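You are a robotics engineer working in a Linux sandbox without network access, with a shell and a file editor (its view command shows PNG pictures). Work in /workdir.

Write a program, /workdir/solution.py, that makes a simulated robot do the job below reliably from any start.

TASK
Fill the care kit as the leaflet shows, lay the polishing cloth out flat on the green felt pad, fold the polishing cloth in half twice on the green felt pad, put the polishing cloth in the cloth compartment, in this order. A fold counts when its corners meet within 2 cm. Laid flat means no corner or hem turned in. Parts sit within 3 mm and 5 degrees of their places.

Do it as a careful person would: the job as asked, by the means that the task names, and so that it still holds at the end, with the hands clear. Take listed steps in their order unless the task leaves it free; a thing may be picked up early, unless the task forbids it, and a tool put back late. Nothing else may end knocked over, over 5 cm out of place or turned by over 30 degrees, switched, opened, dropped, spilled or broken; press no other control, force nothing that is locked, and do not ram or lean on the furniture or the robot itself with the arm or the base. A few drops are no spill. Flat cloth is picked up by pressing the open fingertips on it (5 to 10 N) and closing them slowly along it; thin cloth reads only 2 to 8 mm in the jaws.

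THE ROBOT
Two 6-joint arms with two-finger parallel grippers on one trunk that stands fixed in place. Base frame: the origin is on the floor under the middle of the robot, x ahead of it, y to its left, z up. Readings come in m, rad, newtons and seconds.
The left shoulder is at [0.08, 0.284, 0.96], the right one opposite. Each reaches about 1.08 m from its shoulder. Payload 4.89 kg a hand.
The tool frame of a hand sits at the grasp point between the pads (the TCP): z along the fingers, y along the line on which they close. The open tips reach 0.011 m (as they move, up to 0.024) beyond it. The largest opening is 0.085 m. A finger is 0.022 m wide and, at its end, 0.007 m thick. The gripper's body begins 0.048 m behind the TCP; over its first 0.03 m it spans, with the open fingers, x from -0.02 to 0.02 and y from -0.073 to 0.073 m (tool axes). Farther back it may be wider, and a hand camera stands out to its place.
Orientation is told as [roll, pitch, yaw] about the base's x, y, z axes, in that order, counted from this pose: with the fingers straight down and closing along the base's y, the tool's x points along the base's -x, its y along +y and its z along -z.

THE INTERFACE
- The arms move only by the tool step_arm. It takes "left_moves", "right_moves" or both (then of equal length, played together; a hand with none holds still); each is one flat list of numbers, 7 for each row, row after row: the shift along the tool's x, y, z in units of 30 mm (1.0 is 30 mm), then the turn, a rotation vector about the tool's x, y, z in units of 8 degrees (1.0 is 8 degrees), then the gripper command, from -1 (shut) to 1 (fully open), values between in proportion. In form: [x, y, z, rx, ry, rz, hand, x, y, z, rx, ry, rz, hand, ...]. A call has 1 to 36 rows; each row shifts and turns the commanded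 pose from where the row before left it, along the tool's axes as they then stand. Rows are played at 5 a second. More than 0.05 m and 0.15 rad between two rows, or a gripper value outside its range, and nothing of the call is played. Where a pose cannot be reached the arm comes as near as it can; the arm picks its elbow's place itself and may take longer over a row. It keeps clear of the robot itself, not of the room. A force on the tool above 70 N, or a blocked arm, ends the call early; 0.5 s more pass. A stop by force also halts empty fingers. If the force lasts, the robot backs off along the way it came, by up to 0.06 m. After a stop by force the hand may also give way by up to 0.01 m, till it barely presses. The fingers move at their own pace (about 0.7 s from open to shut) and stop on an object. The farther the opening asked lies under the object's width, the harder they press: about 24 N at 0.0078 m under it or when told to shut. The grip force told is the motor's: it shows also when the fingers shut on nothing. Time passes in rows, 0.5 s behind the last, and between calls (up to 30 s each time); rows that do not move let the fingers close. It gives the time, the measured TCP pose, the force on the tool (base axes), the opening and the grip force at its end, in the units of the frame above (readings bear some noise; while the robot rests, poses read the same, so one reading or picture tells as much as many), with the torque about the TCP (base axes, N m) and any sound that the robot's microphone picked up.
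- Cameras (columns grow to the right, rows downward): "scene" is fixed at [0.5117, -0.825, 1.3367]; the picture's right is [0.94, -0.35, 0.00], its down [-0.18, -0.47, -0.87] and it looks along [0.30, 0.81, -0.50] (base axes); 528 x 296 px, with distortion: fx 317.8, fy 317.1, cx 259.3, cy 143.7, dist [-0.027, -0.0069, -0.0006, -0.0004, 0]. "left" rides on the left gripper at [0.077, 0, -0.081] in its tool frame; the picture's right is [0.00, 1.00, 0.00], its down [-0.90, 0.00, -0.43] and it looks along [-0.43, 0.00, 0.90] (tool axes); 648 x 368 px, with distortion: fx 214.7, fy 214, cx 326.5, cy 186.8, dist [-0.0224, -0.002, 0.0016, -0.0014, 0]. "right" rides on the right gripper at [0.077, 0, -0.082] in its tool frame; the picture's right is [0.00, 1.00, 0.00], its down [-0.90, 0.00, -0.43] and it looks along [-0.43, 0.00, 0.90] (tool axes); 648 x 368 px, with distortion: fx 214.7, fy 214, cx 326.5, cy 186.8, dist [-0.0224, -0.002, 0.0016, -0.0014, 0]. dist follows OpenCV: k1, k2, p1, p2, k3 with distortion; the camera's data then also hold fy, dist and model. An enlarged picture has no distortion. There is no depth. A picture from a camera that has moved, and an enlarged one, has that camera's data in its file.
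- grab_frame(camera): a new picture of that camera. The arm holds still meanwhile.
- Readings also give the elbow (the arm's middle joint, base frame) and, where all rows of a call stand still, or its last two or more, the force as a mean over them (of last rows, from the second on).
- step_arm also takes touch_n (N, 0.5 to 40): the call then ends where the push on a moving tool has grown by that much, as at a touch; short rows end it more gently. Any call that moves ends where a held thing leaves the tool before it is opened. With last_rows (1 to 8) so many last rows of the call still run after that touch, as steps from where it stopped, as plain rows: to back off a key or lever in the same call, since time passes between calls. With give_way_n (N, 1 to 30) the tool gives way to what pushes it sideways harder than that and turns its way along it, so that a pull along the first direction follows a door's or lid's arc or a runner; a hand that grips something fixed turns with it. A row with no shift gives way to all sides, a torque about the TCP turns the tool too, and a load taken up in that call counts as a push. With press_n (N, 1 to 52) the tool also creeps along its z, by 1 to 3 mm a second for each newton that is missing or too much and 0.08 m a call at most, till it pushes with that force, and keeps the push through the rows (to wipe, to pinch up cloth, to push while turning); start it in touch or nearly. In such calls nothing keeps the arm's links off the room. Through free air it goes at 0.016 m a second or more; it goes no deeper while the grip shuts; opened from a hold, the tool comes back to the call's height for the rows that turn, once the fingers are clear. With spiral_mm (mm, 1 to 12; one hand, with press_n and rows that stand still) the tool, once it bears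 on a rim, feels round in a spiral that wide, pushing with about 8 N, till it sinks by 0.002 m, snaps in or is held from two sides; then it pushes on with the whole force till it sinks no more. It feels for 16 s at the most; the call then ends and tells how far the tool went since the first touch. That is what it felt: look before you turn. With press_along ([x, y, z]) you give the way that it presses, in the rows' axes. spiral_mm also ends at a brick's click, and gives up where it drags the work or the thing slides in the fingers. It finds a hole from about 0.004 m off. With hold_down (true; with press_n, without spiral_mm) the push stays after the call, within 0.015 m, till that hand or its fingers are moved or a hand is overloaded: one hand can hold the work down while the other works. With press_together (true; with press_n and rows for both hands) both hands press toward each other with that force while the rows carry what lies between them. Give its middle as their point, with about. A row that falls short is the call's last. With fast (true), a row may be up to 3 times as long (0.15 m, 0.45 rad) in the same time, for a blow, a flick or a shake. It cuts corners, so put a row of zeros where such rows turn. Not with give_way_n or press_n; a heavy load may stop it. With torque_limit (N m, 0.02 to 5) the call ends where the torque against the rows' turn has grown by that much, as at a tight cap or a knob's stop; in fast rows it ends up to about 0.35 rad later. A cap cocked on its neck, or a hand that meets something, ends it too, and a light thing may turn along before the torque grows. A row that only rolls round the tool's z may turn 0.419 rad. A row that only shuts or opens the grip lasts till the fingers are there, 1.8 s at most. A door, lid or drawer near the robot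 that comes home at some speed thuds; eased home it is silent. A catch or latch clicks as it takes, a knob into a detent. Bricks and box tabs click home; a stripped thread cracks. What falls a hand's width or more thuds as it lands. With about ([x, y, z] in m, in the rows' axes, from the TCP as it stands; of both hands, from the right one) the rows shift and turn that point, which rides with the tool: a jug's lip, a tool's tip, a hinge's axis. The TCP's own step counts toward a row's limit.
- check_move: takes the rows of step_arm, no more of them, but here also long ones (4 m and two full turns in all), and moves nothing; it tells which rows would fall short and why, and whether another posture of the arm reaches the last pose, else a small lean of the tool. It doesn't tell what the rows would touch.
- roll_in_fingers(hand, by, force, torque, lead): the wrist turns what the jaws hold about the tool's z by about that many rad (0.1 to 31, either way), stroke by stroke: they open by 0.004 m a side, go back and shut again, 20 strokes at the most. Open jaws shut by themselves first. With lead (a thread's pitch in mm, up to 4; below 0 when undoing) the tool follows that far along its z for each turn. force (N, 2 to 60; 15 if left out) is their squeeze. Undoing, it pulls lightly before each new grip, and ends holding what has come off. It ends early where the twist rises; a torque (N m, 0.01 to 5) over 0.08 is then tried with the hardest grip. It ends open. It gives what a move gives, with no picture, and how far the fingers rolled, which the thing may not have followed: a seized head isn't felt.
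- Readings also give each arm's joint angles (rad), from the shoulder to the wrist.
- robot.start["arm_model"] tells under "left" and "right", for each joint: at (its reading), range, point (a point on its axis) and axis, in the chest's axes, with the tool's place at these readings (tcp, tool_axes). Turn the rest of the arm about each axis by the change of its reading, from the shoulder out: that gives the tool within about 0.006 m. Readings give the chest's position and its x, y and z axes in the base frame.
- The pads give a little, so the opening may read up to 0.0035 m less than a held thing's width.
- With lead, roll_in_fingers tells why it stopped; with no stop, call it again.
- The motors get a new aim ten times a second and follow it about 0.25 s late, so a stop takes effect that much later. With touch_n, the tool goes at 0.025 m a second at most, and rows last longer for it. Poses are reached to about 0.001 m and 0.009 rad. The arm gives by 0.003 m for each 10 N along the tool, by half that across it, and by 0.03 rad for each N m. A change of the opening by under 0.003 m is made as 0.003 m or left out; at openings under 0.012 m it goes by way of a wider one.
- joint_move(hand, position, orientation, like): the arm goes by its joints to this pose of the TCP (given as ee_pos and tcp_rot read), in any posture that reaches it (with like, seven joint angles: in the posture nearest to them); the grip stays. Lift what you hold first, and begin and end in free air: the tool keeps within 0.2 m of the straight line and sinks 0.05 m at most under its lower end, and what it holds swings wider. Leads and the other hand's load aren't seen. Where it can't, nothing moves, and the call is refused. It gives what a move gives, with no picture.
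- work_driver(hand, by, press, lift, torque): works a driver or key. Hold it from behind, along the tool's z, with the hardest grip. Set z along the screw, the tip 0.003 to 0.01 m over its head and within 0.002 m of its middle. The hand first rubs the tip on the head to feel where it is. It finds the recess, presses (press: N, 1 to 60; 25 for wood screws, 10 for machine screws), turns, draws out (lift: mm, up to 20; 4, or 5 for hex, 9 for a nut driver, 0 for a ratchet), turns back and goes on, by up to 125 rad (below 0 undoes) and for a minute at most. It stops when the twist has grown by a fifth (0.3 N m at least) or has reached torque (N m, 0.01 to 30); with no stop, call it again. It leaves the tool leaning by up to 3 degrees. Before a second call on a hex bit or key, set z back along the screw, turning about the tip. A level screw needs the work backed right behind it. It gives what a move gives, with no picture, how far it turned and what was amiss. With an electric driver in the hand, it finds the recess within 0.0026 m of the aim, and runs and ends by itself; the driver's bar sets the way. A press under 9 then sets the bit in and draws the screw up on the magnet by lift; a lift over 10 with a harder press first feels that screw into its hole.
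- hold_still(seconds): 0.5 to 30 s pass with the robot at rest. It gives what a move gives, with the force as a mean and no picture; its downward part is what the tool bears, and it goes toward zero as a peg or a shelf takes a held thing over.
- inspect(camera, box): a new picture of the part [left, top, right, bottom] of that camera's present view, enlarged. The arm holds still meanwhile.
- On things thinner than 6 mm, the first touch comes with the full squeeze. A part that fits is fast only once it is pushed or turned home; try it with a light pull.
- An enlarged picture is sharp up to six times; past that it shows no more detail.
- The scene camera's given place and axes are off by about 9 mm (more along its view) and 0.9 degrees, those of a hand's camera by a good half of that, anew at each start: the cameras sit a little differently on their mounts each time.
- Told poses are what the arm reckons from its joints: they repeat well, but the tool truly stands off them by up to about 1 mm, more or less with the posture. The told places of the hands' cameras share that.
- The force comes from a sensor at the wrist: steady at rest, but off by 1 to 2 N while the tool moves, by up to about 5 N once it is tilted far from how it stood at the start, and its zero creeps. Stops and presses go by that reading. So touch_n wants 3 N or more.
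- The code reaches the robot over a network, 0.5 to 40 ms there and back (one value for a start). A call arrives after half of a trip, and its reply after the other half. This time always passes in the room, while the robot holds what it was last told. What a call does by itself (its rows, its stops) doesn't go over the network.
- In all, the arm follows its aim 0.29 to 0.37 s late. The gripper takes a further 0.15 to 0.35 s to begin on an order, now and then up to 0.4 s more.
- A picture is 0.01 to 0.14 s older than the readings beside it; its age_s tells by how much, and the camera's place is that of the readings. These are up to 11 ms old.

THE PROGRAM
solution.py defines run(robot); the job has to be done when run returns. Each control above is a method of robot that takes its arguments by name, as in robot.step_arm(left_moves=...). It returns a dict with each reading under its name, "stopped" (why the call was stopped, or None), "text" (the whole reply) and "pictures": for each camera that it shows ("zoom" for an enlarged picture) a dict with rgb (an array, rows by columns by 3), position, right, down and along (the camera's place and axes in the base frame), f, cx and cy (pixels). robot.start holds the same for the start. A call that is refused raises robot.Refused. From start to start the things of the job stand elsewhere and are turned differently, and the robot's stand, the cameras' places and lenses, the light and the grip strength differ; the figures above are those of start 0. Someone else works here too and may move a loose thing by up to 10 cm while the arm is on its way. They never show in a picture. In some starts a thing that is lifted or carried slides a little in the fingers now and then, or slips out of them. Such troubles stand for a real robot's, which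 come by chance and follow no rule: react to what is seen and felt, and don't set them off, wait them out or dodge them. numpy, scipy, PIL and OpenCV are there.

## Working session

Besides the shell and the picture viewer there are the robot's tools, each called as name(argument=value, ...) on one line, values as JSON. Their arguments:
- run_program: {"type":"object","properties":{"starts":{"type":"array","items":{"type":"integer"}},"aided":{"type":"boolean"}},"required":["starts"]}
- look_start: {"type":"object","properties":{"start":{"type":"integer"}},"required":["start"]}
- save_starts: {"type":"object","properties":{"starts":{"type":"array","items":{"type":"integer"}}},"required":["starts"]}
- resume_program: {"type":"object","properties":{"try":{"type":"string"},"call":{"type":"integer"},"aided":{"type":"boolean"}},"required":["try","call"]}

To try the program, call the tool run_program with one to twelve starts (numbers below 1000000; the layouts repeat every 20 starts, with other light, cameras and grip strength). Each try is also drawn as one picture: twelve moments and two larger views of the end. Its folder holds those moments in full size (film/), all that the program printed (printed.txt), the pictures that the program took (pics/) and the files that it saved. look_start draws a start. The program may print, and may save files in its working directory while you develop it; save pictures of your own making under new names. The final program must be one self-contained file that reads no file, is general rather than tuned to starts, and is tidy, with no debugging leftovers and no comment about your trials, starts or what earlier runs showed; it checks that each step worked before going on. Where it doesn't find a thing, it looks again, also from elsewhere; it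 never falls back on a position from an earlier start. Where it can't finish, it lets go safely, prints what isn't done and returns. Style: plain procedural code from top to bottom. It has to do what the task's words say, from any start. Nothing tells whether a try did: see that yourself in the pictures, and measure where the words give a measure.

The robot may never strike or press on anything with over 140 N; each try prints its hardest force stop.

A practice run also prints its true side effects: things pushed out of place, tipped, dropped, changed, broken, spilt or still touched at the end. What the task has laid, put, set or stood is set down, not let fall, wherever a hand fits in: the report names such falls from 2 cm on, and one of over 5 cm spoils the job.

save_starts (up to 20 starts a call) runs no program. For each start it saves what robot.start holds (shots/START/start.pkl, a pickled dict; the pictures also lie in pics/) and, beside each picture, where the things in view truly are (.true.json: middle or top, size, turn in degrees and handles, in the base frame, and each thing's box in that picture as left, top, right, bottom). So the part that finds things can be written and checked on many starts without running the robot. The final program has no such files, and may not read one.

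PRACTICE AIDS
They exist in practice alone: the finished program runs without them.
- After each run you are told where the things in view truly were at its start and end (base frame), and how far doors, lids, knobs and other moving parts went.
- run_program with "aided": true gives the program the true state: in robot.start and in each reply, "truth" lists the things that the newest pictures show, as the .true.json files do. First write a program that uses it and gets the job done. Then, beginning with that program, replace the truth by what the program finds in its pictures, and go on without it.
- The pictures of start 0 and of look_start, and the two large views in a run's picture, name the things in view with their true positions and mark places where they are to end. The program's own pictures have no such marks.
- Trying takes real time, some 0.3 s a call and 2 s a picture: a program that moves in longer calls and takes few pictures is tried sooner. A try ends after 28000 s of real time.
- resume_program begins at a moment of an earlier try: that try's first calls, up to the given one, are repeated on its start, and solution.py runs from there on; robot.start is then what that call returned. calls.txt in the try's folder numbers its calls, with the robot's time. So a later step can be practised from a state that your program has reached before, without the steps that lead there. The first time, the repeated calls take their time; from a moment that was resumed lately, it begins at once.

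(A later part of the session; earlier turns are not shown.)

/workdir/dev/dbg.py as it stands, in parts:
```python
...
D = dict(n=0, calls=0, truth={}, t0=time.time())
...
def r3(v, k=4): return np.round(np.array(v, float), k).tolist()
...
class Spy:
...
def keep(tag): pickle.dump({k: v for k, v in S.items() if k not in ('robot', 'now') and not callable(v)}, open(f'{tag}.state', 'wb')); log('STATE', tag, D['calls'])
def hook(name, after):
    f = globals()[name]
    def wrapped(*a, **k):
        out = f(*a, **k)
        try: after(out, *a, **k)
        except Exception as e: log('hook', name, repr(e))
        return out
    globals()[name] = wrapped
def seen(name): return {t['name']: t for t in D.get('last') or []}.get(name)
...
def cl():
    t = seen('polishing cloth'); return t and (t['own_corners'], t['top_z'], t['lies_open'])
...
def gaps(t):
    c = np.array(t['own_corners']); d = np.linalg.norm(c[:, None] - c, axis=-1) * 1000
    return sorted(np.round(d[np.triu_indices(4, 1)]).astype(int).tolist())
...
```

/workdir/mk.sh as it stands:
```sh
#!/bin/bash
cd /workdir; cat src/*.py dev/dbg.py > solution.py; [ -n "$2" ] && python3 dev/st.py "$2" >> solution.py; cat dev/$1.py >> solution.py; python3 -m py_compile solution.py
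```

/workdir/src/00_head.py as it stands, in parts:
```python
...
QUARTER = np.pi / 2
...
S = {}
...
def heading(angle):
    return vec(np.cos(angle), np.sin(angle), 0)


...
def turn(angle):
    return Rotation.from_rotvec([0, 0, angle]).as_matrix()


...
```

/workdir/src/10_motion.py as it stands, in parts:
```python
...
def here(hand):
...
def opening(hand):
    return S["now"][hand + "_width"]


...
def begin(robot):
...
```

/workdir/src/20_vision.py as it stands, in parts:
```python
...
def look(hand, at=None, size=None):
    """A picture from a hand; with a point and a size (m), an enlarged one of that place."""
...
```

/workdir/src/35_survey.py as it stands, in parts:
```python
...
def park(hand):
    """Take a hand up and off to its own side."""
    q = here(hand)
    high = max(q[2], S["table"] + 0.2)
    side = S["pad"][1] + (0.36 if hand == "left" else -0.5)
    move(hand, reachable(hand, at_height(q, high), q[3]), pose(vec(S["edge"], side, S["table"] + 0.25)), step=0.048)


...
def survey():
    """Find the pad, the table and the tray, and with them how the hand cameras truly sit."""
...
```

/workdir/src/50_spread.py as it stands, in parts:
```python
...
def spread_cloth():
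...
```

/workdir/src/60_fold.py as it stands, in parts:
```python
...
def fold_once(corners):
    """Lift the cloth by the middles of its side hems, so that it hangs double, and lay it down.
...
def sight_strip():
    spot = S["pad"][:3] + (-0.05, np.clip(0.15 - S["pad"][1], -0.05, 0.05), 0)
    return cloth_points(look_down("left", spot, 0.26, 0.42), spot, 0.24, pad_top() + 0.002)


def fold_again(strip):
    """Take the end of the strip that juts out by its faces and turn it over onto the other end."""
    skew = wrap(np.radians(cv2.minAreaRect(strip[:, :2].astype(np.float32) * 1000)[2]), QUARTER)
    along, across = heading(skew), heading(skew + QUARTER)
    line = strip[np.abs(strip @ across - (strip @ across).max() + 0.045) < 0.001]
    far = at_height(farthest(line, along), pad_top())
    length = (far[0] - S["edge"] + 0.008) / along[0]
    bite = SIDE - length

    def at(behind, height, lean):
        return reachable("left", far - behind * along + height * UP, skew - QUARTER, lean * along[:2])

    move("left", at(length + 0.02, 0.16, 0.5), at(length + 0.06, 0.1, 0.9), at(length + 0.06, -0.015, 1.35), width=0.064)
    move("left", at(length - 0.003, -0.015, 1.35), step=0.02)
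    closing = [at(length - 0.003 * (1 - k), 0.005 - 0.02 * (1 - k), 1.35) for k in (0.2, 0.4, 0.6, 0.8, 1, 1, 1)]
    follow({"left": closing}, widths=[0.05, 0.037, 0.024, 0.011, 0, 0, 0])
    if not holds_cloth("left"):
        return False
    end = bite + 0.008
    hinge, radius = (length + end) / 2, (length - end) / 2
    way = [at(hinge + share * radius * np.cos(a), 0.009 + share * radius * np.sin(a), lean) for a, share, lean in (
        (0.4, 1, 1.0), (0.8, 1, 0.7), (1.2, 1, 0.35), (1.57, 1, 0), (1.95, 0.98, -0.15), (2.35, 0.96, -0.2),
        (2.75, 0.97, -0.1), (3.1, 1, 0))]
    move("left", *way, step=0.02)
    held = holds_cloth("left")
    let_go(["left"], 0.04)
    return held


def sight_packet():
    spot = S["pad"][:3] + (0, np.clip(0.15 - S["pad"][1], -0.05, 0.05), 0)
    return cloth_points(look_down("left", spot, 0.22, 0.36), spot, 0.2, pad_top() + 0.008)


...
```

```bash
cd /workdir && cat dev/dbg.py dev/r_cloth.py dev/r_kit.py
```

```text
# ---- dev helpers
import pickle, time, sys, traceback
D = dict(n=0, calls=0, truth={}, t0=time.time())
def log(*a):
    with open('log.txt', 'a') as f: print(*a, file=f)
def r3(v, k=4): return np.round(np.array(v, float), k).tolist()
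def who():
    return '/'.join([f.name for f in traceback.extract_stack()[:-2] if f.name not in ('follow', 'move', '<module>', 'run', 'look', 'call', 'wrapped', '<lambda>', '<listcomp>','<dictcomp>') and f.filename == who.__code__.co_filename][-2:])
class Spy:
    def __init__(s, robot): s.r = robot; s.start = robot.start; s.Refused = robot.Refused
    def __getattr__(s, name):
        def call(**kw):
            r = getattr(s.r, name)(**kw); D['calls'] += 1
            D['truth'].update({t['name']: t for t in r.get('truth') or []})
            if name in ('grab_frame', 'inspect'):
                pic = dict(list(r['pictures'].values())[0]); h = kw['camera']; pic.update(hand=h, truth=r.get('truth'))
                if h in HANDS: pic.update(q=here(h), width=opening(h))
                pic['S'] = {k: v for k, v in S.items() if k not in ('robot', 'now') and not callable(v)}
                D['n'] += 1; D['last'] = r.get('truth'); tag = f"{D['n']:03d}_{who().split('/')[-1]}"
                pickle.dump(pic, open(tag + '.pkl', 'wb')); log(f"#{D['calls']} PIC {tag} {h}")
            else:
                old = S['now']; S['now'] = r
                for h in HANDS:
                    if h + '_moves' in kw or kw.get('hand') == h:
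                        extra = [l[:160] for l in r['text'].split('\n') if not l.startswith(('chest', 'left joints', 'right joints', 'left_', 'right_', 't:', 'stopped'))]
                        log(f"#{D['calls']} t={r['t']:.1f} {who()} {h[0]} q={r3(here(h))} F={r[h+'_wrist_force']} w={r[h+'_width']}", (r['stopped'] or '')[:90], extra or '')
                S['now'] = old
            return r
        return call
def keep(tag): pickle.dump({k: v for k, v in S.items() if k not in ('robot', 'now') and not callable(v)}, open(f'{tag}.state', 'wb')); log('STATE', tag, D['calls'])
def hook(name, after):
    f = globals()[name]
    def wrapped(*a, **k):
        out = f(*a, **k)
        try: after(out, *a, **k)
        except Exception as e: log('hook', name, repr(e))
        return out
    globals()[name] = wrapped
def seen(name): return {t['name']: t for t in D.get('last') or []}.get(name)
hook('fit_part', lambda o, pic, n, pl: log('   fit', n, r3(o[0]), round(o[1], 2), 'err', seen(n) and r3((o[0][:2] - seen(n)['centre'][:2]) * 1000, 1), seen(n) and seen(n)['centre']))
hook('tray_unmoved', lambda o, *a: log('   tray', o, r3(S['tray']), [(t['name'], t.get('centre'), t.get('yaw')) for t in D.get('last') or [] if 'tray' in t['name'] or (t['name'] in PARTS and t['name'] not in S['loose'] and t['name'] not in S['packed'])]))
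hook('spot_parts', lambda o, *a: log('   spot', {n: round(apart(p, D['truth'][n]['centre']) * 1000) if n in D['truth'] else r3(p) for n, p in S['loose'].items()}))
hook('plan_grasp', lambda o, *a: log('   plan', o and {k: round(float(v), 3) for k, v in o.items()}))
hook('survey', lambda o: (log('   survey', {k: r3(S[k]) for k in ('pad', 'tray', 'edge', 'table')}, {h: r3(S['mount'][h] * 1000, 1) for h in HANDS}), keep('survey')))
def spy(tag, at=None, size=0.5):
    pic = D.get('scene')
    if pic is None: pic = D['scene'] = dict(position=vec(0.5117,-0.825,1.3367), right=vec(.94,-.35,0), down=vec(-.18,-.47,-.87), along=vec(.3,.81,-.5))
    at = vec(S['pad'][0]-0.12, S['pad'][1]-0.03, 0.76) if at is None else at
    d = at - pic['position']; z = d @ pic['along']; u = 318*(d@pic['right'])/z+259; v = 317*(d@pic['down'])/z+144; s = 318*size/z/2
    r = S['robot'].r.inspect(camera='scene', box=[int(max(0,u-s*1.4)), int(max(0,v-s*0.8)), int(min(528,u+s*1.4)), int(min(296,v+s*0.8))]); D['calls'] += 1; D['n'] += 1
    pickle.dump(dict(rgb=r['pictures']['zoom']['rgb'][::-1,::-1]), open(f"{D['n']:03d}_spy_{tag}.pkl", 'wb'))
    t = {t['name']: t for t in r.get('truth') or []}.get('polishing cloth'); log(f"#{D['calls']} SPY", tag, t and (t['own_corners'], t['top_z'], t['lies_open']))
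def cl():
    t = seen('polishing cloth'); return t and (t['own_corners'], t['top_z'], t['lies_open'])
hook('cloth_points', lambda o, *a: cl() and log('   cloth', cl(), gaps(seen('polishing cloth'))))
def resume(robot, state):
    import base64
    S.clear(); S.update(pickle.loads(base64.b64decode(state))); S['robot'] = Spy(robot)
    S['now'] = robot.start if 'left_ee_pos' in robot.start else S['robot'].r.step_arm(left_moves=[0]*6+[2*S['grip']['left']/WIDEST-1])
    for h in HANDS: S['grip'][h] = 0 if opening(h) < 0.01 else opening(h)
def quick(robot):
    begin(Spy(robot)); T = {t['name']: t for t in robot.start['truth']}; p = T['green felt pad']['top']
    S.update(pad=vec(p[0], p[1], 0.74, 0), table=0.74, edge=p[0] - 0.2, tray=vec(p[0] + 0.067, p[1] - 0.385, 0.74, 0), packed=[], loose={}, pockets=POCKETS, end=-0.6)
    c = T['cork block']['centre']; D['seed'] = int(robot.start['pictures']['scene']['rgb'].sum()) % 100000
def peek(cam='scene', box=(100, 90, 300, 210), tag=None):
    r = S['robot'].r.inspect(camera=cam, box=list(box)); D['calls'] += 1
    if tag: D['n'] += 1; pickle.dump(dict(rgb=r['pictures']['zoom']['rgb'][::-1,::-1]), open(f"{D['n']:03d}_spy_{tag}.pkl", 'wb'))
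    return {t['name']: t for t in r.get('truth') or []}.get('polishing cloth')
def gaps(t):
    c = np.array(t['own_corners']); d = np.linalg.norm(c[:, None] - c, axis=-1) * 1000
    return sorted(np.round(d[np.triu_indices(4, 1)]).astype(int).tolist())
def spy_pinch():
    for h in HANDS:
        pic = look(h); t = seen('polishing cloth')
        if t: log('   pinch', h, r3(sorted(np.linalg.norm(np.array(t['own_corners']) - here(h)[:3], axis=1))[:2], 3))
hook('wing_spans', lambda o, *a: log('   spans', r3(o, 3)))
hook('corners_of', lambda o, p: log('   corners', r3(o[0][:, :2], 3), 'blunt', round(o[1], 3), 'area', round(area(p) / SIDE ** 2, 3)))
def run(robot):
    quick(robot)
    c = spread_cloth(); keep('flat')
    print('fold1', fold_once(c)); park('right')
    s = sight_strip(); keep('strip'); print(cl(), gaps(seen('polishing cloth')))
    print('fold2', fold_again(s))
    p = sight_packet(); keep('packet'); print(cl(), gaps(seen('polishing cloth')))
    park('left')
    print('stow', stow_cloth(p))
    look_down('right', placed(S['tray'], COMPARTMENT), 0.2, 0.3); print(cl(), gaps(seen('polishing cloth')))
    print(S['now']['t'], round(time.time() - D['t0']))
def run(robot):
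    begin(Spy(robot)); survey(); fill_kit()
    print(S['packed'], S['now']['t'], round(time.time()-D['t0']))
```

```bash
cd /workdir && cat dev/st.py dev/mp.py dev/off.py; ls runs/039_start14; for s in 14 11; do echo == $s; grep -n "STATE flat" -B6 -A40 runs/039_start$s/log.txt | cut -c1-260; done
```

```text
# usage: st.py picture-or-state glob -> prints STATE literal
import sys,glob,pickle,base64
f=sorted(glob.glob('runs/'+sys.argv[1]))[-1]; s=pickle.load(open(f,'rb')); s=s.get('S',s)
for h in s['camera']:
    if len(s['camera'][h])==2:
        import json; p=[q for q in (pickle.load(open(g,'rb')) for g in sorted(glob.glob(f.rsplit('/',1)[0]+'/00*.pkl'))) if q['hand']==h][0]
        s['camera'][h]=(*s['camera'][h],{k:p[k] for k in ('f','fy','cx','cy','dist')},p['rgb'].shape); 
        if h=='left': s['table']-=0.0016; s['pad'][2]=s['tray'][2]=s['table']
if len(s['packed'])==6: s['packed'].append('black wax stick')
print('STATE=',base64.b64encode(pickle.dumps(s)))
import cv2,numpy as np,sys,glob,pickle
# usage: mp.py cols width glob...   (pkl pictures, turned upright)
cols=int(sys.argv[1]); W=int(sys.argv[2]); ims=[]
for g in sys.argv[3:]:
    for f in sorted(glob.glob('runs/'+g+'.pkl')):
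        im=np.ascontiguousarray(pickle.load(open(f,'rb'))['rgb'][::-1,::-1,::-1]); h,w=im.shape[:2]
        im=cv2.resize(im,(W,int(W*368/648)),interpolation=cv2.INTER_AREA); cv2.putText(im,f[5:-4].replace('_start',' '),(3,12),0,0.4,(255,0,255)); ims.append(im)
while len(ims)%cols: ims.append(ims[0]*0)
cv2.imwrite('v/a.png',np.vstack([np.hstack(ims[i:i+cols]) for i in range(0,len(ims),cols)]))
import sys,glob,pickle,os
for f in sorted(glob.glob('/workdir/src/*.py')): exec(compile(open(f).read(),f,'exec'))
np.set_printoptions(precision=4,suppress=True,linewidth=200)
S["grey"]={}; S["mount"]={h:np.zeros(6) for h in HANDS}
def L(d,n):
    p=pickle.load(open(f'{d}/{n}.pkl','rb')); return prepared(p,p['hand'],p['q'],p['width'])
def TR(d):
    s=int(d.split('start')[1])%20; import json; T={}
    for f in glob.glob(f'/workdir/shots/{s}/pics/*.true.json'): T.update({t['name']:t for t in json.load(open(f))['things']})
    for f in glob.glob(d+'/p_*.pkl'): T.update({t['name']:t for t in pickle.load(open(f,'rb'))['truth'] or []})
    return T
def show(ims,cols,W=None,out='v/a.png'):
    ims=[np.clip(i,0,255).astype(np.uint8) for i in ims]; ims=[i if i.ndim==3 else np.dstack([i]*3) for i in ims]
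    W=W or 1400//cols; H=int(W*ims[0].shape[0]/ims[0].shape[1]); ims=[cv2.resize(i,(W,H),interpolation=cv2.INTER_AREA) for i in ims]
    while len(ims)%cols: ims.append(ims[0]*0)
    cv2.imwrite(out,np.vstack([np.hstack(ims[i:i+cols]) for i in range(0,len(ims),cols)])[...,::-1])
def tv(pic,c,half,z,cell=0.001,image=None):
    return np.ascontiguousarray(sample(pic,pic['rgb'] if image is None else image,grid(c,half,z,cell))[::-1,::-1])
DS=sorted(glob.glob('runs/03[23]_start*'))
def LS(f):
    f=glob.glob('runs/'+f+'*.pkl')[0]; p=pickle.load(open(f,'rb')); S.update(p['S']); o=prepared(p,p['hand'],p['q'],p['width']); o['T']={t['name']:t for t in p.get('truth') or []}; return o
001_sight_cloth.pkl
002_look_down.pkl
003_wing_spans.pkl
004_look_down.pkl
005_look_down.pkl
006_spy_pinch.pkl
007_spy_pinch.pkl
008_look_down.pkl
009_look_down.pkl
010_look_down.pkl
calls.txt
film
film.png
flat.state
log.txt
packet.state
pics
printed.txt
solution.py
strip.state
== 14
29-#23 t=65.3 smoothed_corners/stroke r q=[0.6749, -0.0229, 0.8422, 0.0, -0.003, -0.004] F=[0.1, 0.6, 0.0] w=0.0  
30-#24 t=67.0 stroke/watch_pad r q=[0.6154, -0.105, 1.0198, 0.0045, 0.0015, 0.353] F=[0.3, 0.6, -0.1] w=0.0  
31-#25 t=69.6 smoothed_corners/look_down l q=[0.7943, 0.1162, 1.0403, 0.0, 0.0, 0.003] F=[-0.3, 0.2, 0.4] w=0.0  
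32-#26 PIC 005_look_down left
33-   cloth ([[0.921, 0.26, 0.744], [0.93, -0.023, 0.752], [0.645, -0.036, 0.744], [0.63, 0.256, 0.744]], 0.754, 0.96) [283, 285, 291, 292, 405, 410]
34-   corners [[0.923, 0.251], [0.639, 0.246], [0.656, -0.041], [0.939, -0.03]] blunt 0.015 area 0.977
35:STATE flat 26
36-#27 t=74.7 fold_once/pinch l q=[0.7811, 0.2314, 0.7524, -1.552, -0.004, -0.0021] F=[-0.2, -0.1, 0.6] w=0.04  
37-#27 t=74.7 fold_once/pinch r q=[0.7969, -0.0207, 0.7532, 1.611, 0.002, 0.0011] F=[-0.4, 0.6, 1.1] w=0.04  
38-#28 t=76.2 fold_once/pinch l q=[0.7815, 0.2337, 0.7435, -1.552, 0.002, 0.0] F=[0.6, 0.1, 1.6] w=0.04 stopped in row 5 (left hand): the force on the tool changed by as much as was asked; the c 
39-#29 t=77.8 fold_once/pinch r q=[0.7973, -0.0205, 0.7441, 1.611, 0.002, 0.0011] F=[0.0, -0.1, 1.4] w=0.04 stopped in row 5 (right hand): the force on the tool changed by as much as was asked; the  
40-#30 t=86.8 fold_once/pinch l q=[0.7827, 0.2334, 0.7451, -1.552, 0.009, 0.0002] F=[1.1, -0.6, 7.3] w=0.0059  
41-#30 t=86.8 fold_once/pinch r q=[0.7972, -0.0204, 0.7455, 1.612, 0.0029, 0.0021] F=[-3.0, -1.1, 9.0] w=0.0053  
42-#31 PIC 006_spy_pinch left
43-   pinch left [0.127, 0.143]
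44-#32 PIC 007_spy_pinch right
45-   pinch right [0.126, 0.135]
46-#33 t=92.8 fold_once l q=[0.8175, 0.2806, 0.909, -2.916, -0.0055, -0.0074] F=[0.0, 0.1, -0.1] w=0.0015  
47-#33 t=92.8 fold_once r q=[0.5733, 0.2148, 0.9085, 0.2454, -0.0651, 0.2393] F=[0.2, -0.2, -0.1] w=0.0019  
48-#34 t=97.5 fold_once l q=[0.8617, 0.1157, 0.7514, -2.917, 0.0044, -0.0103] F=[-0.3, 0.4, 0.3] w=0.0015  
49-#34 t=97.5 fold_once r q=[0.6162, 0.0497, 0.7519, 0.248, -0.0604, 0.2385] F=[0.0, 0.7, -0.3] w=0.0019  
50-#35 t=99.2 let_go/set_grip l q=[0.8616, 0.1157, 0.7514, -2.917, 0.0044, -0.0103] F=[-0.1, 0.8, 0.3] w=0.0295  
51-#35 t=99.2 let_go/set_grip r q=[0.6163, 0.0498, 0.7519, 0.248, -0.0601, 0.2375] F=[-0.3, 0.7, -0.8] w=0.0301  
52-#36 t=100.6 fold_once/let_go l q=[0.8617, 0.1158, 0.8458, -2.917, 0.0044, -0.0103] F=[0.2, 0.0, -0.4] w=0.0295  
53-#36 t=100.6 fold_once/let_go r q=[0.6171, 0.0463, 0.8461, 0.2481, -0.0592, 0.2377] F=[0.3, 0.6, 0.0] w=0.0301  
54-#37 t=103.7 park r q=[0.5937, -0.3851, 0.9903, -0.002, -0.005, 0.002] F=[0.2, 0.1, -0.1] w=0.0301  
55-#38 t=108.6 sight_strip/look_down l q=[0.7486, 0.1503, 0.9993, -0.001, 0.002, 0.004] F=[0.2, -0.3, -0.2] w=0.0  
56-#39 PIC 008_look_down left
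57-   cloth ([[0.861, 0.235, 0.744], [0.58, 0.176, 0.733], [0.567, 0.176, 0.734], [0.847, 0.263, 0.744]], 0.757, 0.52) [13, 31, 281, 287, 293, 300]
58-STATE strip 39
59-#40 t=113.3 fold_again l q=[0.5285, 0.1215, 0.7295, -1.3036, 1.2993, 0.3514] F=[0.4, 1.1, -1.1] w=0.0645  
60-#41 t=114.8 fold_again l q=[0.5905, 0.1391, 0.7275, -1.3064, 1.3039, 0.3573] F=[-0.3, 0.9, -1.7] w=0.0645  
61-#42 t=116.9 fold_again l q=[0.587, 0.1376, 0.748, -1.3024, 1.2995, 0.3545] F=[0.5, 1.0, -1.8] w=0.0019  
62-#43 t=122.5 fold_again l q=[0.8647, 0.2128, 0.7616, -1.307, 0.0068, 0.0018] F=[0.9, -0.4, 5.2] w=0.0019  
63-#44 t=125.1 let_go/set_grip l q=[0.8642, 0.2126, 0.7625, -1.307, 0.0073, -0.0001] F=[0.2, 0.1, 0.5] w=0.04  
64-#45 t=126.6 fold_again/let_go l q=[0.8631, 0.2137, 0.8538, -1.307, 0.0073, -0.0001] F=[0.3, -0.1, -0.3] w=0.04  
65-#46 t=129.2 sight_packet/look_down l q=[0.8036, 0.1502, 0.9604, 0.005, -0.006, 0.004] F=[0.4, 0.2, -0.5] w=0.0  
66-#47 PIC 009_look_down left
67-   cloth ([[0.861, 0.235, 0.744], [0.864, 0.253, 0.753], [0.882, 0.258, 0.744], [0.846, 0.263, 0.744]], 0.782, 0.27) [20, 21, 22, 31, 32, 36]
68-STATE packet 47
69-#48 t=132.0 park l q=[0.5957, 0.4754, 0.9888, -0.005, 0.004, -0.005] F=[0.2, -0.4, 0.2] w=0.0  
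70-   corners [[0.882, 0.248], [0.734, 0.224], [0.769, 0.092], [0.896, 0.106]] blunt 0.027 area 0.252
71-#49 t=137.1 stow_cloth r q=[0.7528, 0.1468, 0.7569, 1.8316, 0.5909, 0.1555] F=[0.2, 0.3, 1.1] w=0.0341  
72-#50 t=138.5 stow_cloth r q=[0.7696, 0.1515, 0.7562, 1.8296, 0.5893, 0.1538] F=[0.4, -0.1, 1.3] w=0.0341  
73-#51 t=140.4 stow_cloth r q=[0.7776, 0.1545, 0.7543, 1.8274, 0.5925, 0.161] F=[-0.2, -0.4, 1.1] w=0.004  
74-#52 t=143.6 stow_cloth r q=[0.8454, 0.1723, 0.9441, 1.8329, 0.355, 0.2208] F=[-0.2, -0.6, -0.1] w=0.004  
75-#53 t=147.5 stow_cloth r q=[0.9398, -0.1998, 0.9571, 1.5651, 0.1591, 0.0101] F=[-0.2, 0.5, 0.1] w=0.0037  
== 11
50-   cloth ([[0.962, 0.333, 0.744], [0.947, 0.051, 0.744], [0.656, 0.063, 0.744], [0.667, 0.355, 0.744]], 0.753, 0.96) [282, 291, 292, 296, 408, 413]
51-   corners [[0.952, 0.333], [0.664, 0.358], [0.651, 0.07], [0.937, 0.058]] blunt 0.015 area 0.982
52-#40 t=93.6 smoothed_corners/stroke l q=[0.9298, 0.3151, 0.7587, 0.0, -0.003, -0.003] F=[-0.7, 0.1, 0.4] w=0.0  
53-#41 t=95.3 smoothed_corners/stroke l q=[0.9305, 0.315, 0.7452, 0.0, -0.002, -0.003] F=[0.0, -0.1, 1.7] w=0.0 stopped in row 6 (left hand): the force on the tool changed by as much as was asked; the c 
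54-#42 t=96.9 smoothed_corners/stroke l q=[0.9317, 0.332, 0.7451, 0.0, 0.0, -0.005] F=[-0.1, -1.7, 3.7] w=0.0  
55-#43 t=98.3 smoothed_corners/stroke l q=[0.9311, 0.3342, 0.8419, 0.0, 0.002, 0.003] F=[0.1, 0.3, -0.5] w=0.0  
56:STATE flat 43
57-#44 t=102.1 fold_once/pinch l q=[0.8064, 0.3305, 0.7529, -1.653, -0.0016, 0.0051] F=[0.1, 0.1, 0.2] w=0.04  
58-#44 t=102.1 fold_once/pinch r q=[0.7947, 0.0792, 0.7544, 1.527, 0.0031, 0.0019] F=[-0.8, 0.5, 0.8] w=0.04  
59-#45 t=103.7 fold_once/pinch l q=[0.8066, 0.3305, 0.7438, -1.66, 0.003, -0.0003] F=[-0.2, 0.0, 2.0] w=0.04 stopped in row 5 (left hand): the force on the tool changed by as much as was asked; the c 
60-#46 t=105.1 fold_once/pinch r q=[0.7947, 0.0791, 0.7447, 1.526, 0.0031, 0.0019] F=[-0.1, 0.4, 0.9] w=0.04 stopped in row 5 (right hand): the force on the tool changed by as much as was asked; the  
61-#47 t=108.8 fold_once/pinch l q=[0.808, 0.3303, 0.7452, -1.66, 0.0072, 0.0024] F=[1.9, 0.0, 6.2] w=0.002  
62-#47 t=108.8 fold_once/pinch r q=[0.7949, 0.0795, 0.7459, 1.527, 0.0029, -0.0021] F=[-1.2, 0.8, 6.8] w=0.002  
63-#48 PIC 008_spy_pinch left
64-   pinch left [0.128, 0.136]
65-#49 PIC 009_spy_pinch right
66-   pinch right [0.119, 0.144]
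67-#50 t=114.7 fold_once l q=[0.8134, 0.2947, 0.9085, -2.917, 0.0052, -0.0091] F=[-0.1, 0.3, 0.0] w=0.002  
68-#50 t=114.7 fold_once r q=[0.5714, 0.2277, 0.9092, 0.272, -0.068, 0.2437] F=[-0.7, 0.7, 0.0] w=0.002  
69-#51 t=119.3 fold_once l q=[0.8573, 0.1306, 0.7499, -2.916, -0.0015, -0.0024] F=[-0.2, 0.8, 0.4] w=0.002  
70-#51 t=119.3 fold_once r q=[0.6156, 0.0647, 0.7516, 0.2738, -0.0671, 0.2315] F=[-0.7, 0.4, 0.3] w=0.002  
71-#52 t=120.9 let_go/set_grip l q=[0.8573, 0.1306, 0.7499, -2.916, -0.0015, -0.0024] F=[-0.2, 0.6, 0.0] w=0.03  
72-#52 t=120.9 let_go/set_grip r q=[0.6157, 0.0647, 0.7516, 0.2738, -0.0671, 0.2315] F=[-0.5, 0.2, 0.5] w=0.03  
73-#53 t=122.3 fold_once/let_go l q=[0.8572, 0.1314, 0.8447, -2.916, -0.0015, -0.0024] F=[-0.2, 0.1, -0.5] w=0.03  
74-#53 t=122.3 fold_once/let_go r q=[0.6169, 0.0613, 0.8463, 0.2738, -0.0671, 0.2315] F=[-0.9, 0.5, -0.4] w=0.03  
75-#54 t=125.2 park r q=[0.5933, -0.2852, 0.9891, -0.003, -0.002, 0.003] F=[-0.1, 0.7, 0.1] w=0.03  
76-#55 t=130.0 sight_strip/look_down l q=[0.7484, 0.1657, 0.9998, 0.002, 0.007, -0.002] F=[-0.2, 0.0, -0.5] w=0.0  
77-#56 PIC 010_look_down left
78-   cloth ([[0.858, 0.264, 0.744], [0.571, 0.204, 0.73], [0.564, 0.171, 0.728], [0.84, 0.263, 0.744]], 0.759, 0.53) [18, 34, 276, 291, 294, 309]
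79-STATE strip 56
80-#57 t=134.9 fold_again l q=[0.5268, 0.1588, 0.7303, -1.3596, 1.3116, 0.284] F=[-2.0, 4.1, 0.1] w=0.064  
81-#58 t=136.3 fold_again l q=[0.5901, 0.1708, 0.728, -1.3576, 1.3247, 0.2896] F=[-2.5, 4.5, -0.1] w=0.064  
82-#59 t=138.3 fold_again l q=[0.5873, 0.1697, 0.7482, -1.356, 1.3175, 0.2803] F=[-2.2, 4.6, -0.6] w=0.002  
83-#60 t=143.7 fold_again l q=[0.8363, 0.2243, 0.7596, -1.358, 0.003, -0.0045] F=[1.0, -0.3, 5.0] w=0.002  
84-#61 t=146.2 let_go/set_grip l q=[0.8363, 0.2242, 0.7602, -1.358, 0.003, -0.0045] F=[0.2, 0.5, 0.1] w=0.04  
85-#62 t=147.6 fold_again/let_go l q=[0.8356, 0.2235, 0.8516, -1.358, 0.0, 0.0] F=[-0.2, 0.3, -0.8] w=0.04  
86-#63 t=150.4 sight_packet/look_down l q=[0.8023, 0.1649, 0.9596, -0.002, 0.002, 0.005] F=[0.0, 0.3, -0.3] w=0.0  
87-#64 PIC 011_look_down left
88-   cloth ([[0.856, 0.264, 0.744], [0.849, 0.263, 0.747], [0.875, 0.238, 0.747], [0.839, 0.263, 0.744]], 0.775, 0.26) [8, 10, 17, 32, 36, 44]
89-STATE packet 64
90-#65 t=154.1 park l q=[0.5958, 0.5747, 0.989, -0.003, -0.005, -0.002] F=[-0.3, 0.1, -0.2] w=0.0  
91-   corners [[0.849, 0.263], [0.71, 0.243], [0.736, 0.11], [0.877, 0.127]] blunt 0.019 area 0.251
92-#66 t=159.0 stow_cloth r q=[0.7219, 0.1722, 0.7567, 1.761, 0.5961, 0.1148] F=[-0.9, -0.9, 1.7] w=0.034  
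93-#67 t=160.6 stow_cloth r q=[0.742, 0.1759, 0.7568, 1.772, 0.6026, 0.1229] F=[-3.0, -0.8, 3.2] w=0.034  
94-#68 t=163.2 stow_cloth r q=[0.751, 0.1775, 0.7557, 1.7604, 0.6065, 0.1185] F=[1.1, -1.6, 4.2] w=0.0032  
95-#69 t=166.2 stow_cloth r q=[0.8207, 0.1909, 0.9432, 1.766, 0.3269, 0.2063] F=[-0.7, -0.4, 0.2] w=0.0027  
96-#70 t=169.4 stow_cloth r q=[0.9404, -0.1004, 0.9557, 1.5686, 0.2509, 0.051] F=[-0.8, 0.0, -0.4] w=0.0027  
```

```bash
cd /workdir && cat > dev/r_cloth.py <<'EOF'
def run(robot):
    begin(Spy(robot)); survey(); print(S['now']['t'], round(time.time() - D['t0']))
    c = spread_cloth(); keep('flat')
    print('fold1', fold_once(c)); park('right')
    s = sight_strip(); keep('strip'); print(cl(), gaps(seen('polishing cloth')))
    print('fold2', fold_again(s))
    p = sight_packet(); keep('packet'); print(cl(), gaps(seen('polishing cloth')))
    print(S['now']['t'], round(time.time() - D['t0']))
EOF
./mk.sh r_cloth; python3 dev/mp.py 2 800 '039_start14/00[6-9]*' '039_start11/00[89]*' '039_start11/01[01]*'; nproc; free -g
```

```text
2
               total        used        free      shared  buff/cache   available
Mem:               3           0           3           0           0           3
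Swap:              0           0           0
```

View /workdir/v/a.png

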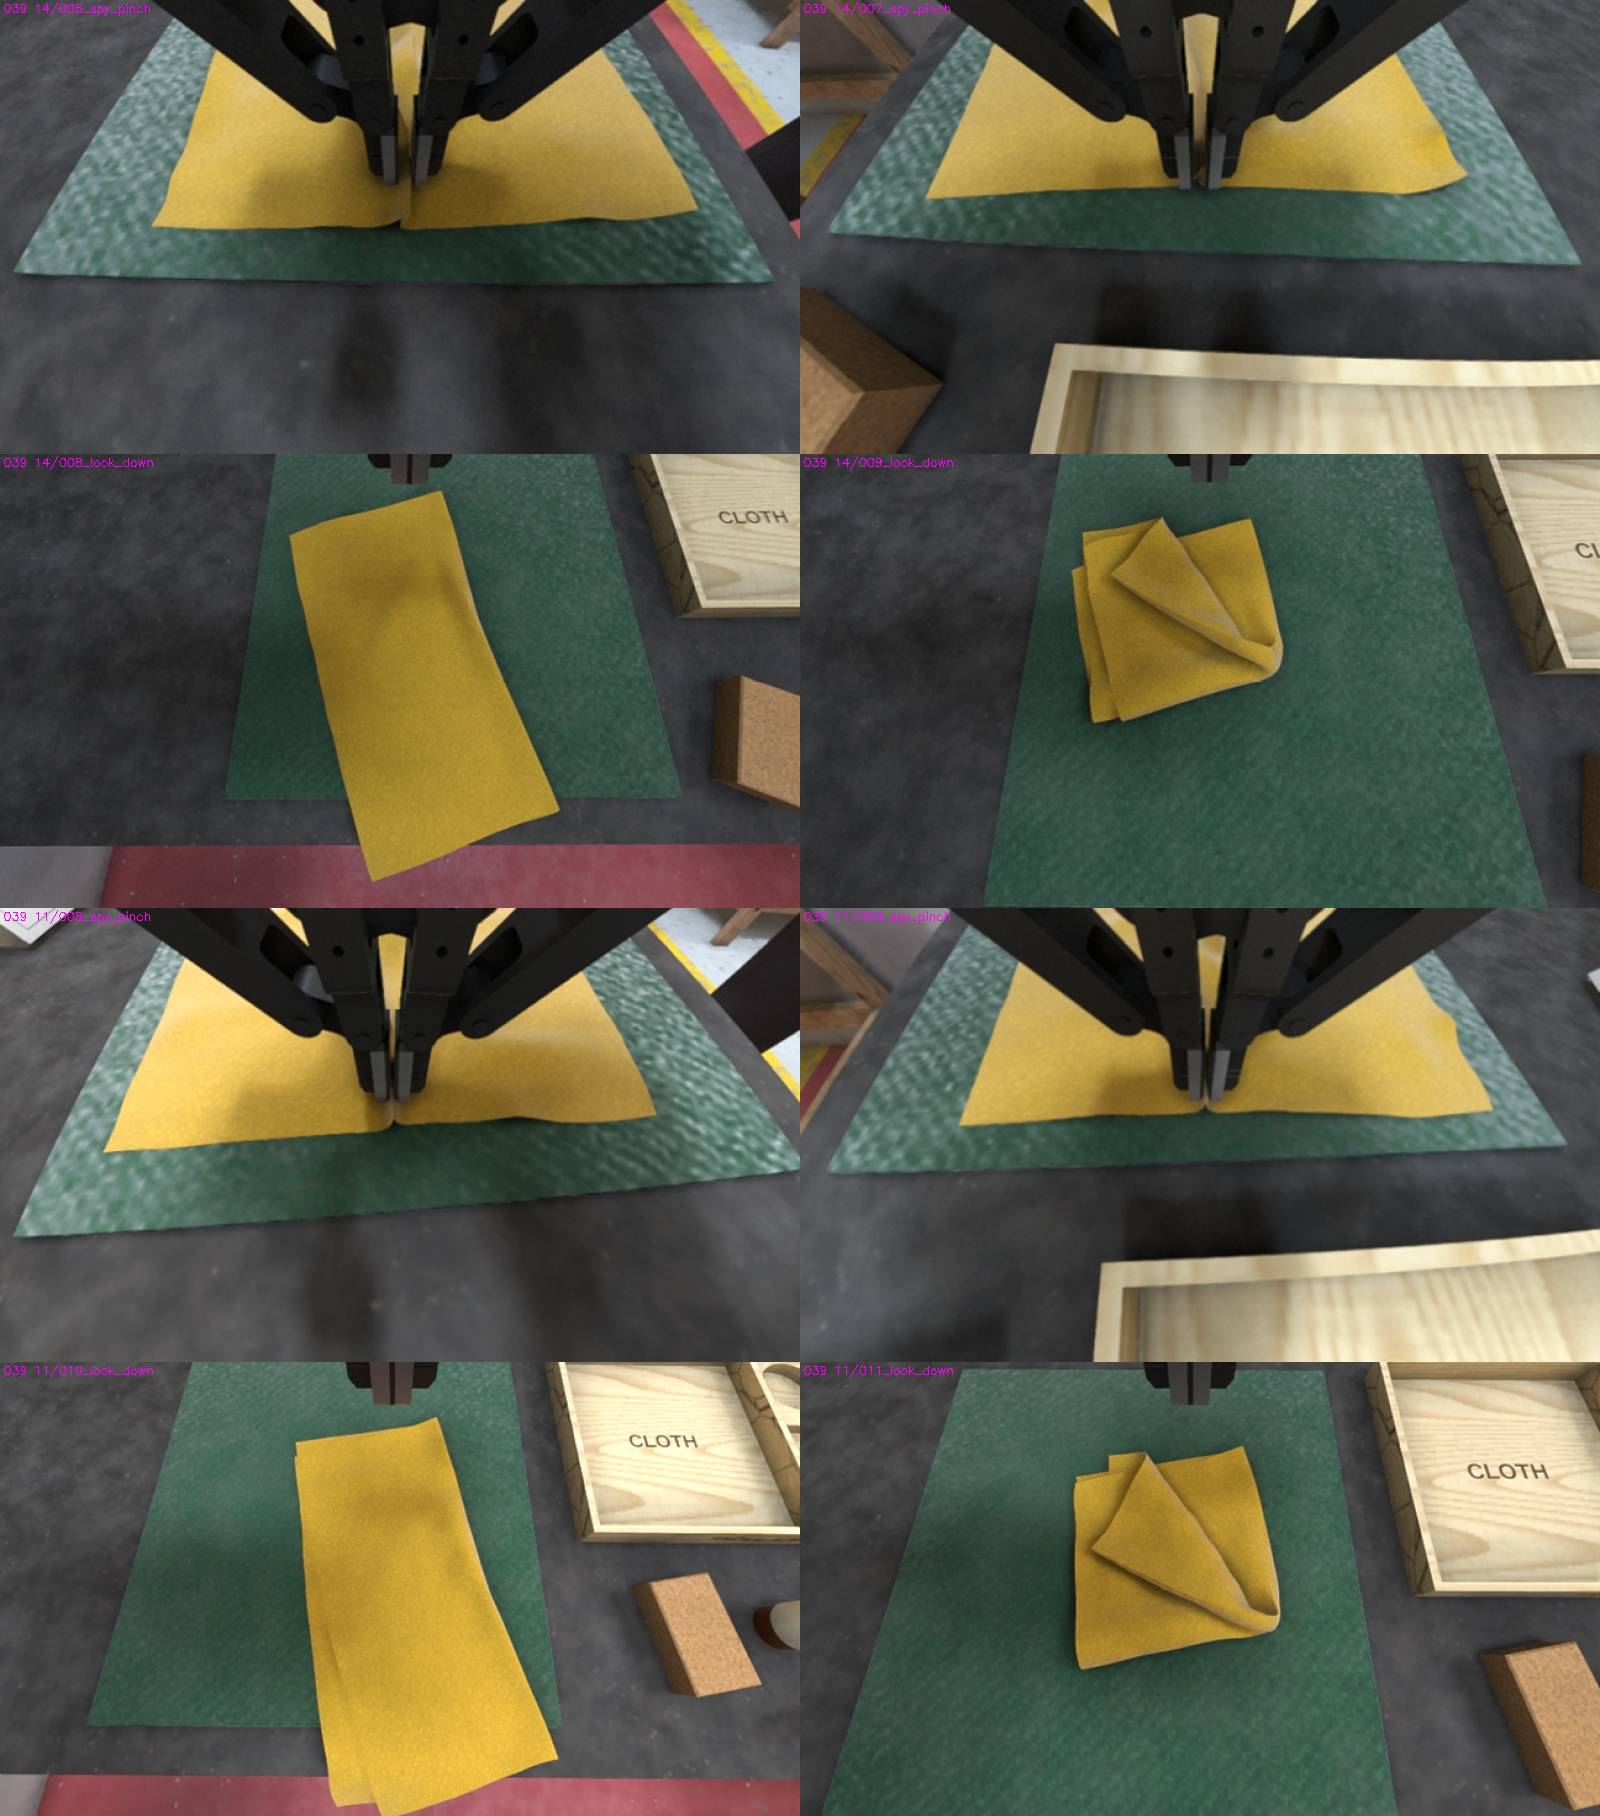

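```bash
cd /workdir && sed -i 's/(strip @ across).max() + 0.045)/(strip @ across).max() + 0.064)/' src/60_fold.py && python3 - <<'EOF'
s=open('dev/dbg.py').read()
a=s.index('def spy_pinch'); b=s.index("hook('wing_spans'")
s=s[:a]+'''def order():
    c = np.array(seen('polishing cloth')['own_corners']); m = c.mean(0)
    S['order'] = [int(np.argmax((c - m) @ heading((k + 0.5) * QUARTER))) for k in range(4)]
def signed(t=None, skew=0.26):
    """NL-FL, NR-FR, FR-FL in strip axes (along, across), mm"""
    t = t or seen('polishing cloth'); c = np.array(t['own_corners'])[S['order']] @ turn(skew) * 1000
    return dict(far=r3((c[1] - c[0])[:2], 0), near=r3((c[2] - c[3])[:2], 0), flap=r3((c[3] - c[0])[:2], 0), gaps=gaps(t), top=t['top_z'], open=t['lies_open'])
def spy_pinch():
    for h, i, j in (('left', 1, 0), ('right', 2, 3)):
        pic = look(h); t = seen('polishing cloth')
        if t:
            d = np.linalg.norm((np.array(t['own_corners'])[S['order']] - here(h)[:3])[:, :2], axis=1) * 1000
            print('   pinch', h, 'near', round(d[i]), 'far', round(d[j]), 'w', opening(h))
'''+s[b:]
open('dev/dbg.py','w').write(s)
EOF
cat > dev/r_cloth.py <<'EOF'
def run(robot):
    begin(Spy(robot)); survey(); print(S['now']['t'], round(time.time() - D['t0']))
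    c = spread_cloth(); order(); keep('flat'); print('err', r3((c - np.array(seen('polishing cloth')['own_corners'])[S['order']])[:, :2] * 1000, 0), cl())
    print('fold1', fold_once(c)); park('right')
    s = sight_strip(); keep('strip'); print(signed())
    print('fold2', fold_again(s))
    p = sight_packet(); keep('packet'); print(signed())
    print(S['now']['t'], round(time.time() - D['t0']))
EOF
./mk.sh r_cloth
```

```text
(no output)
```

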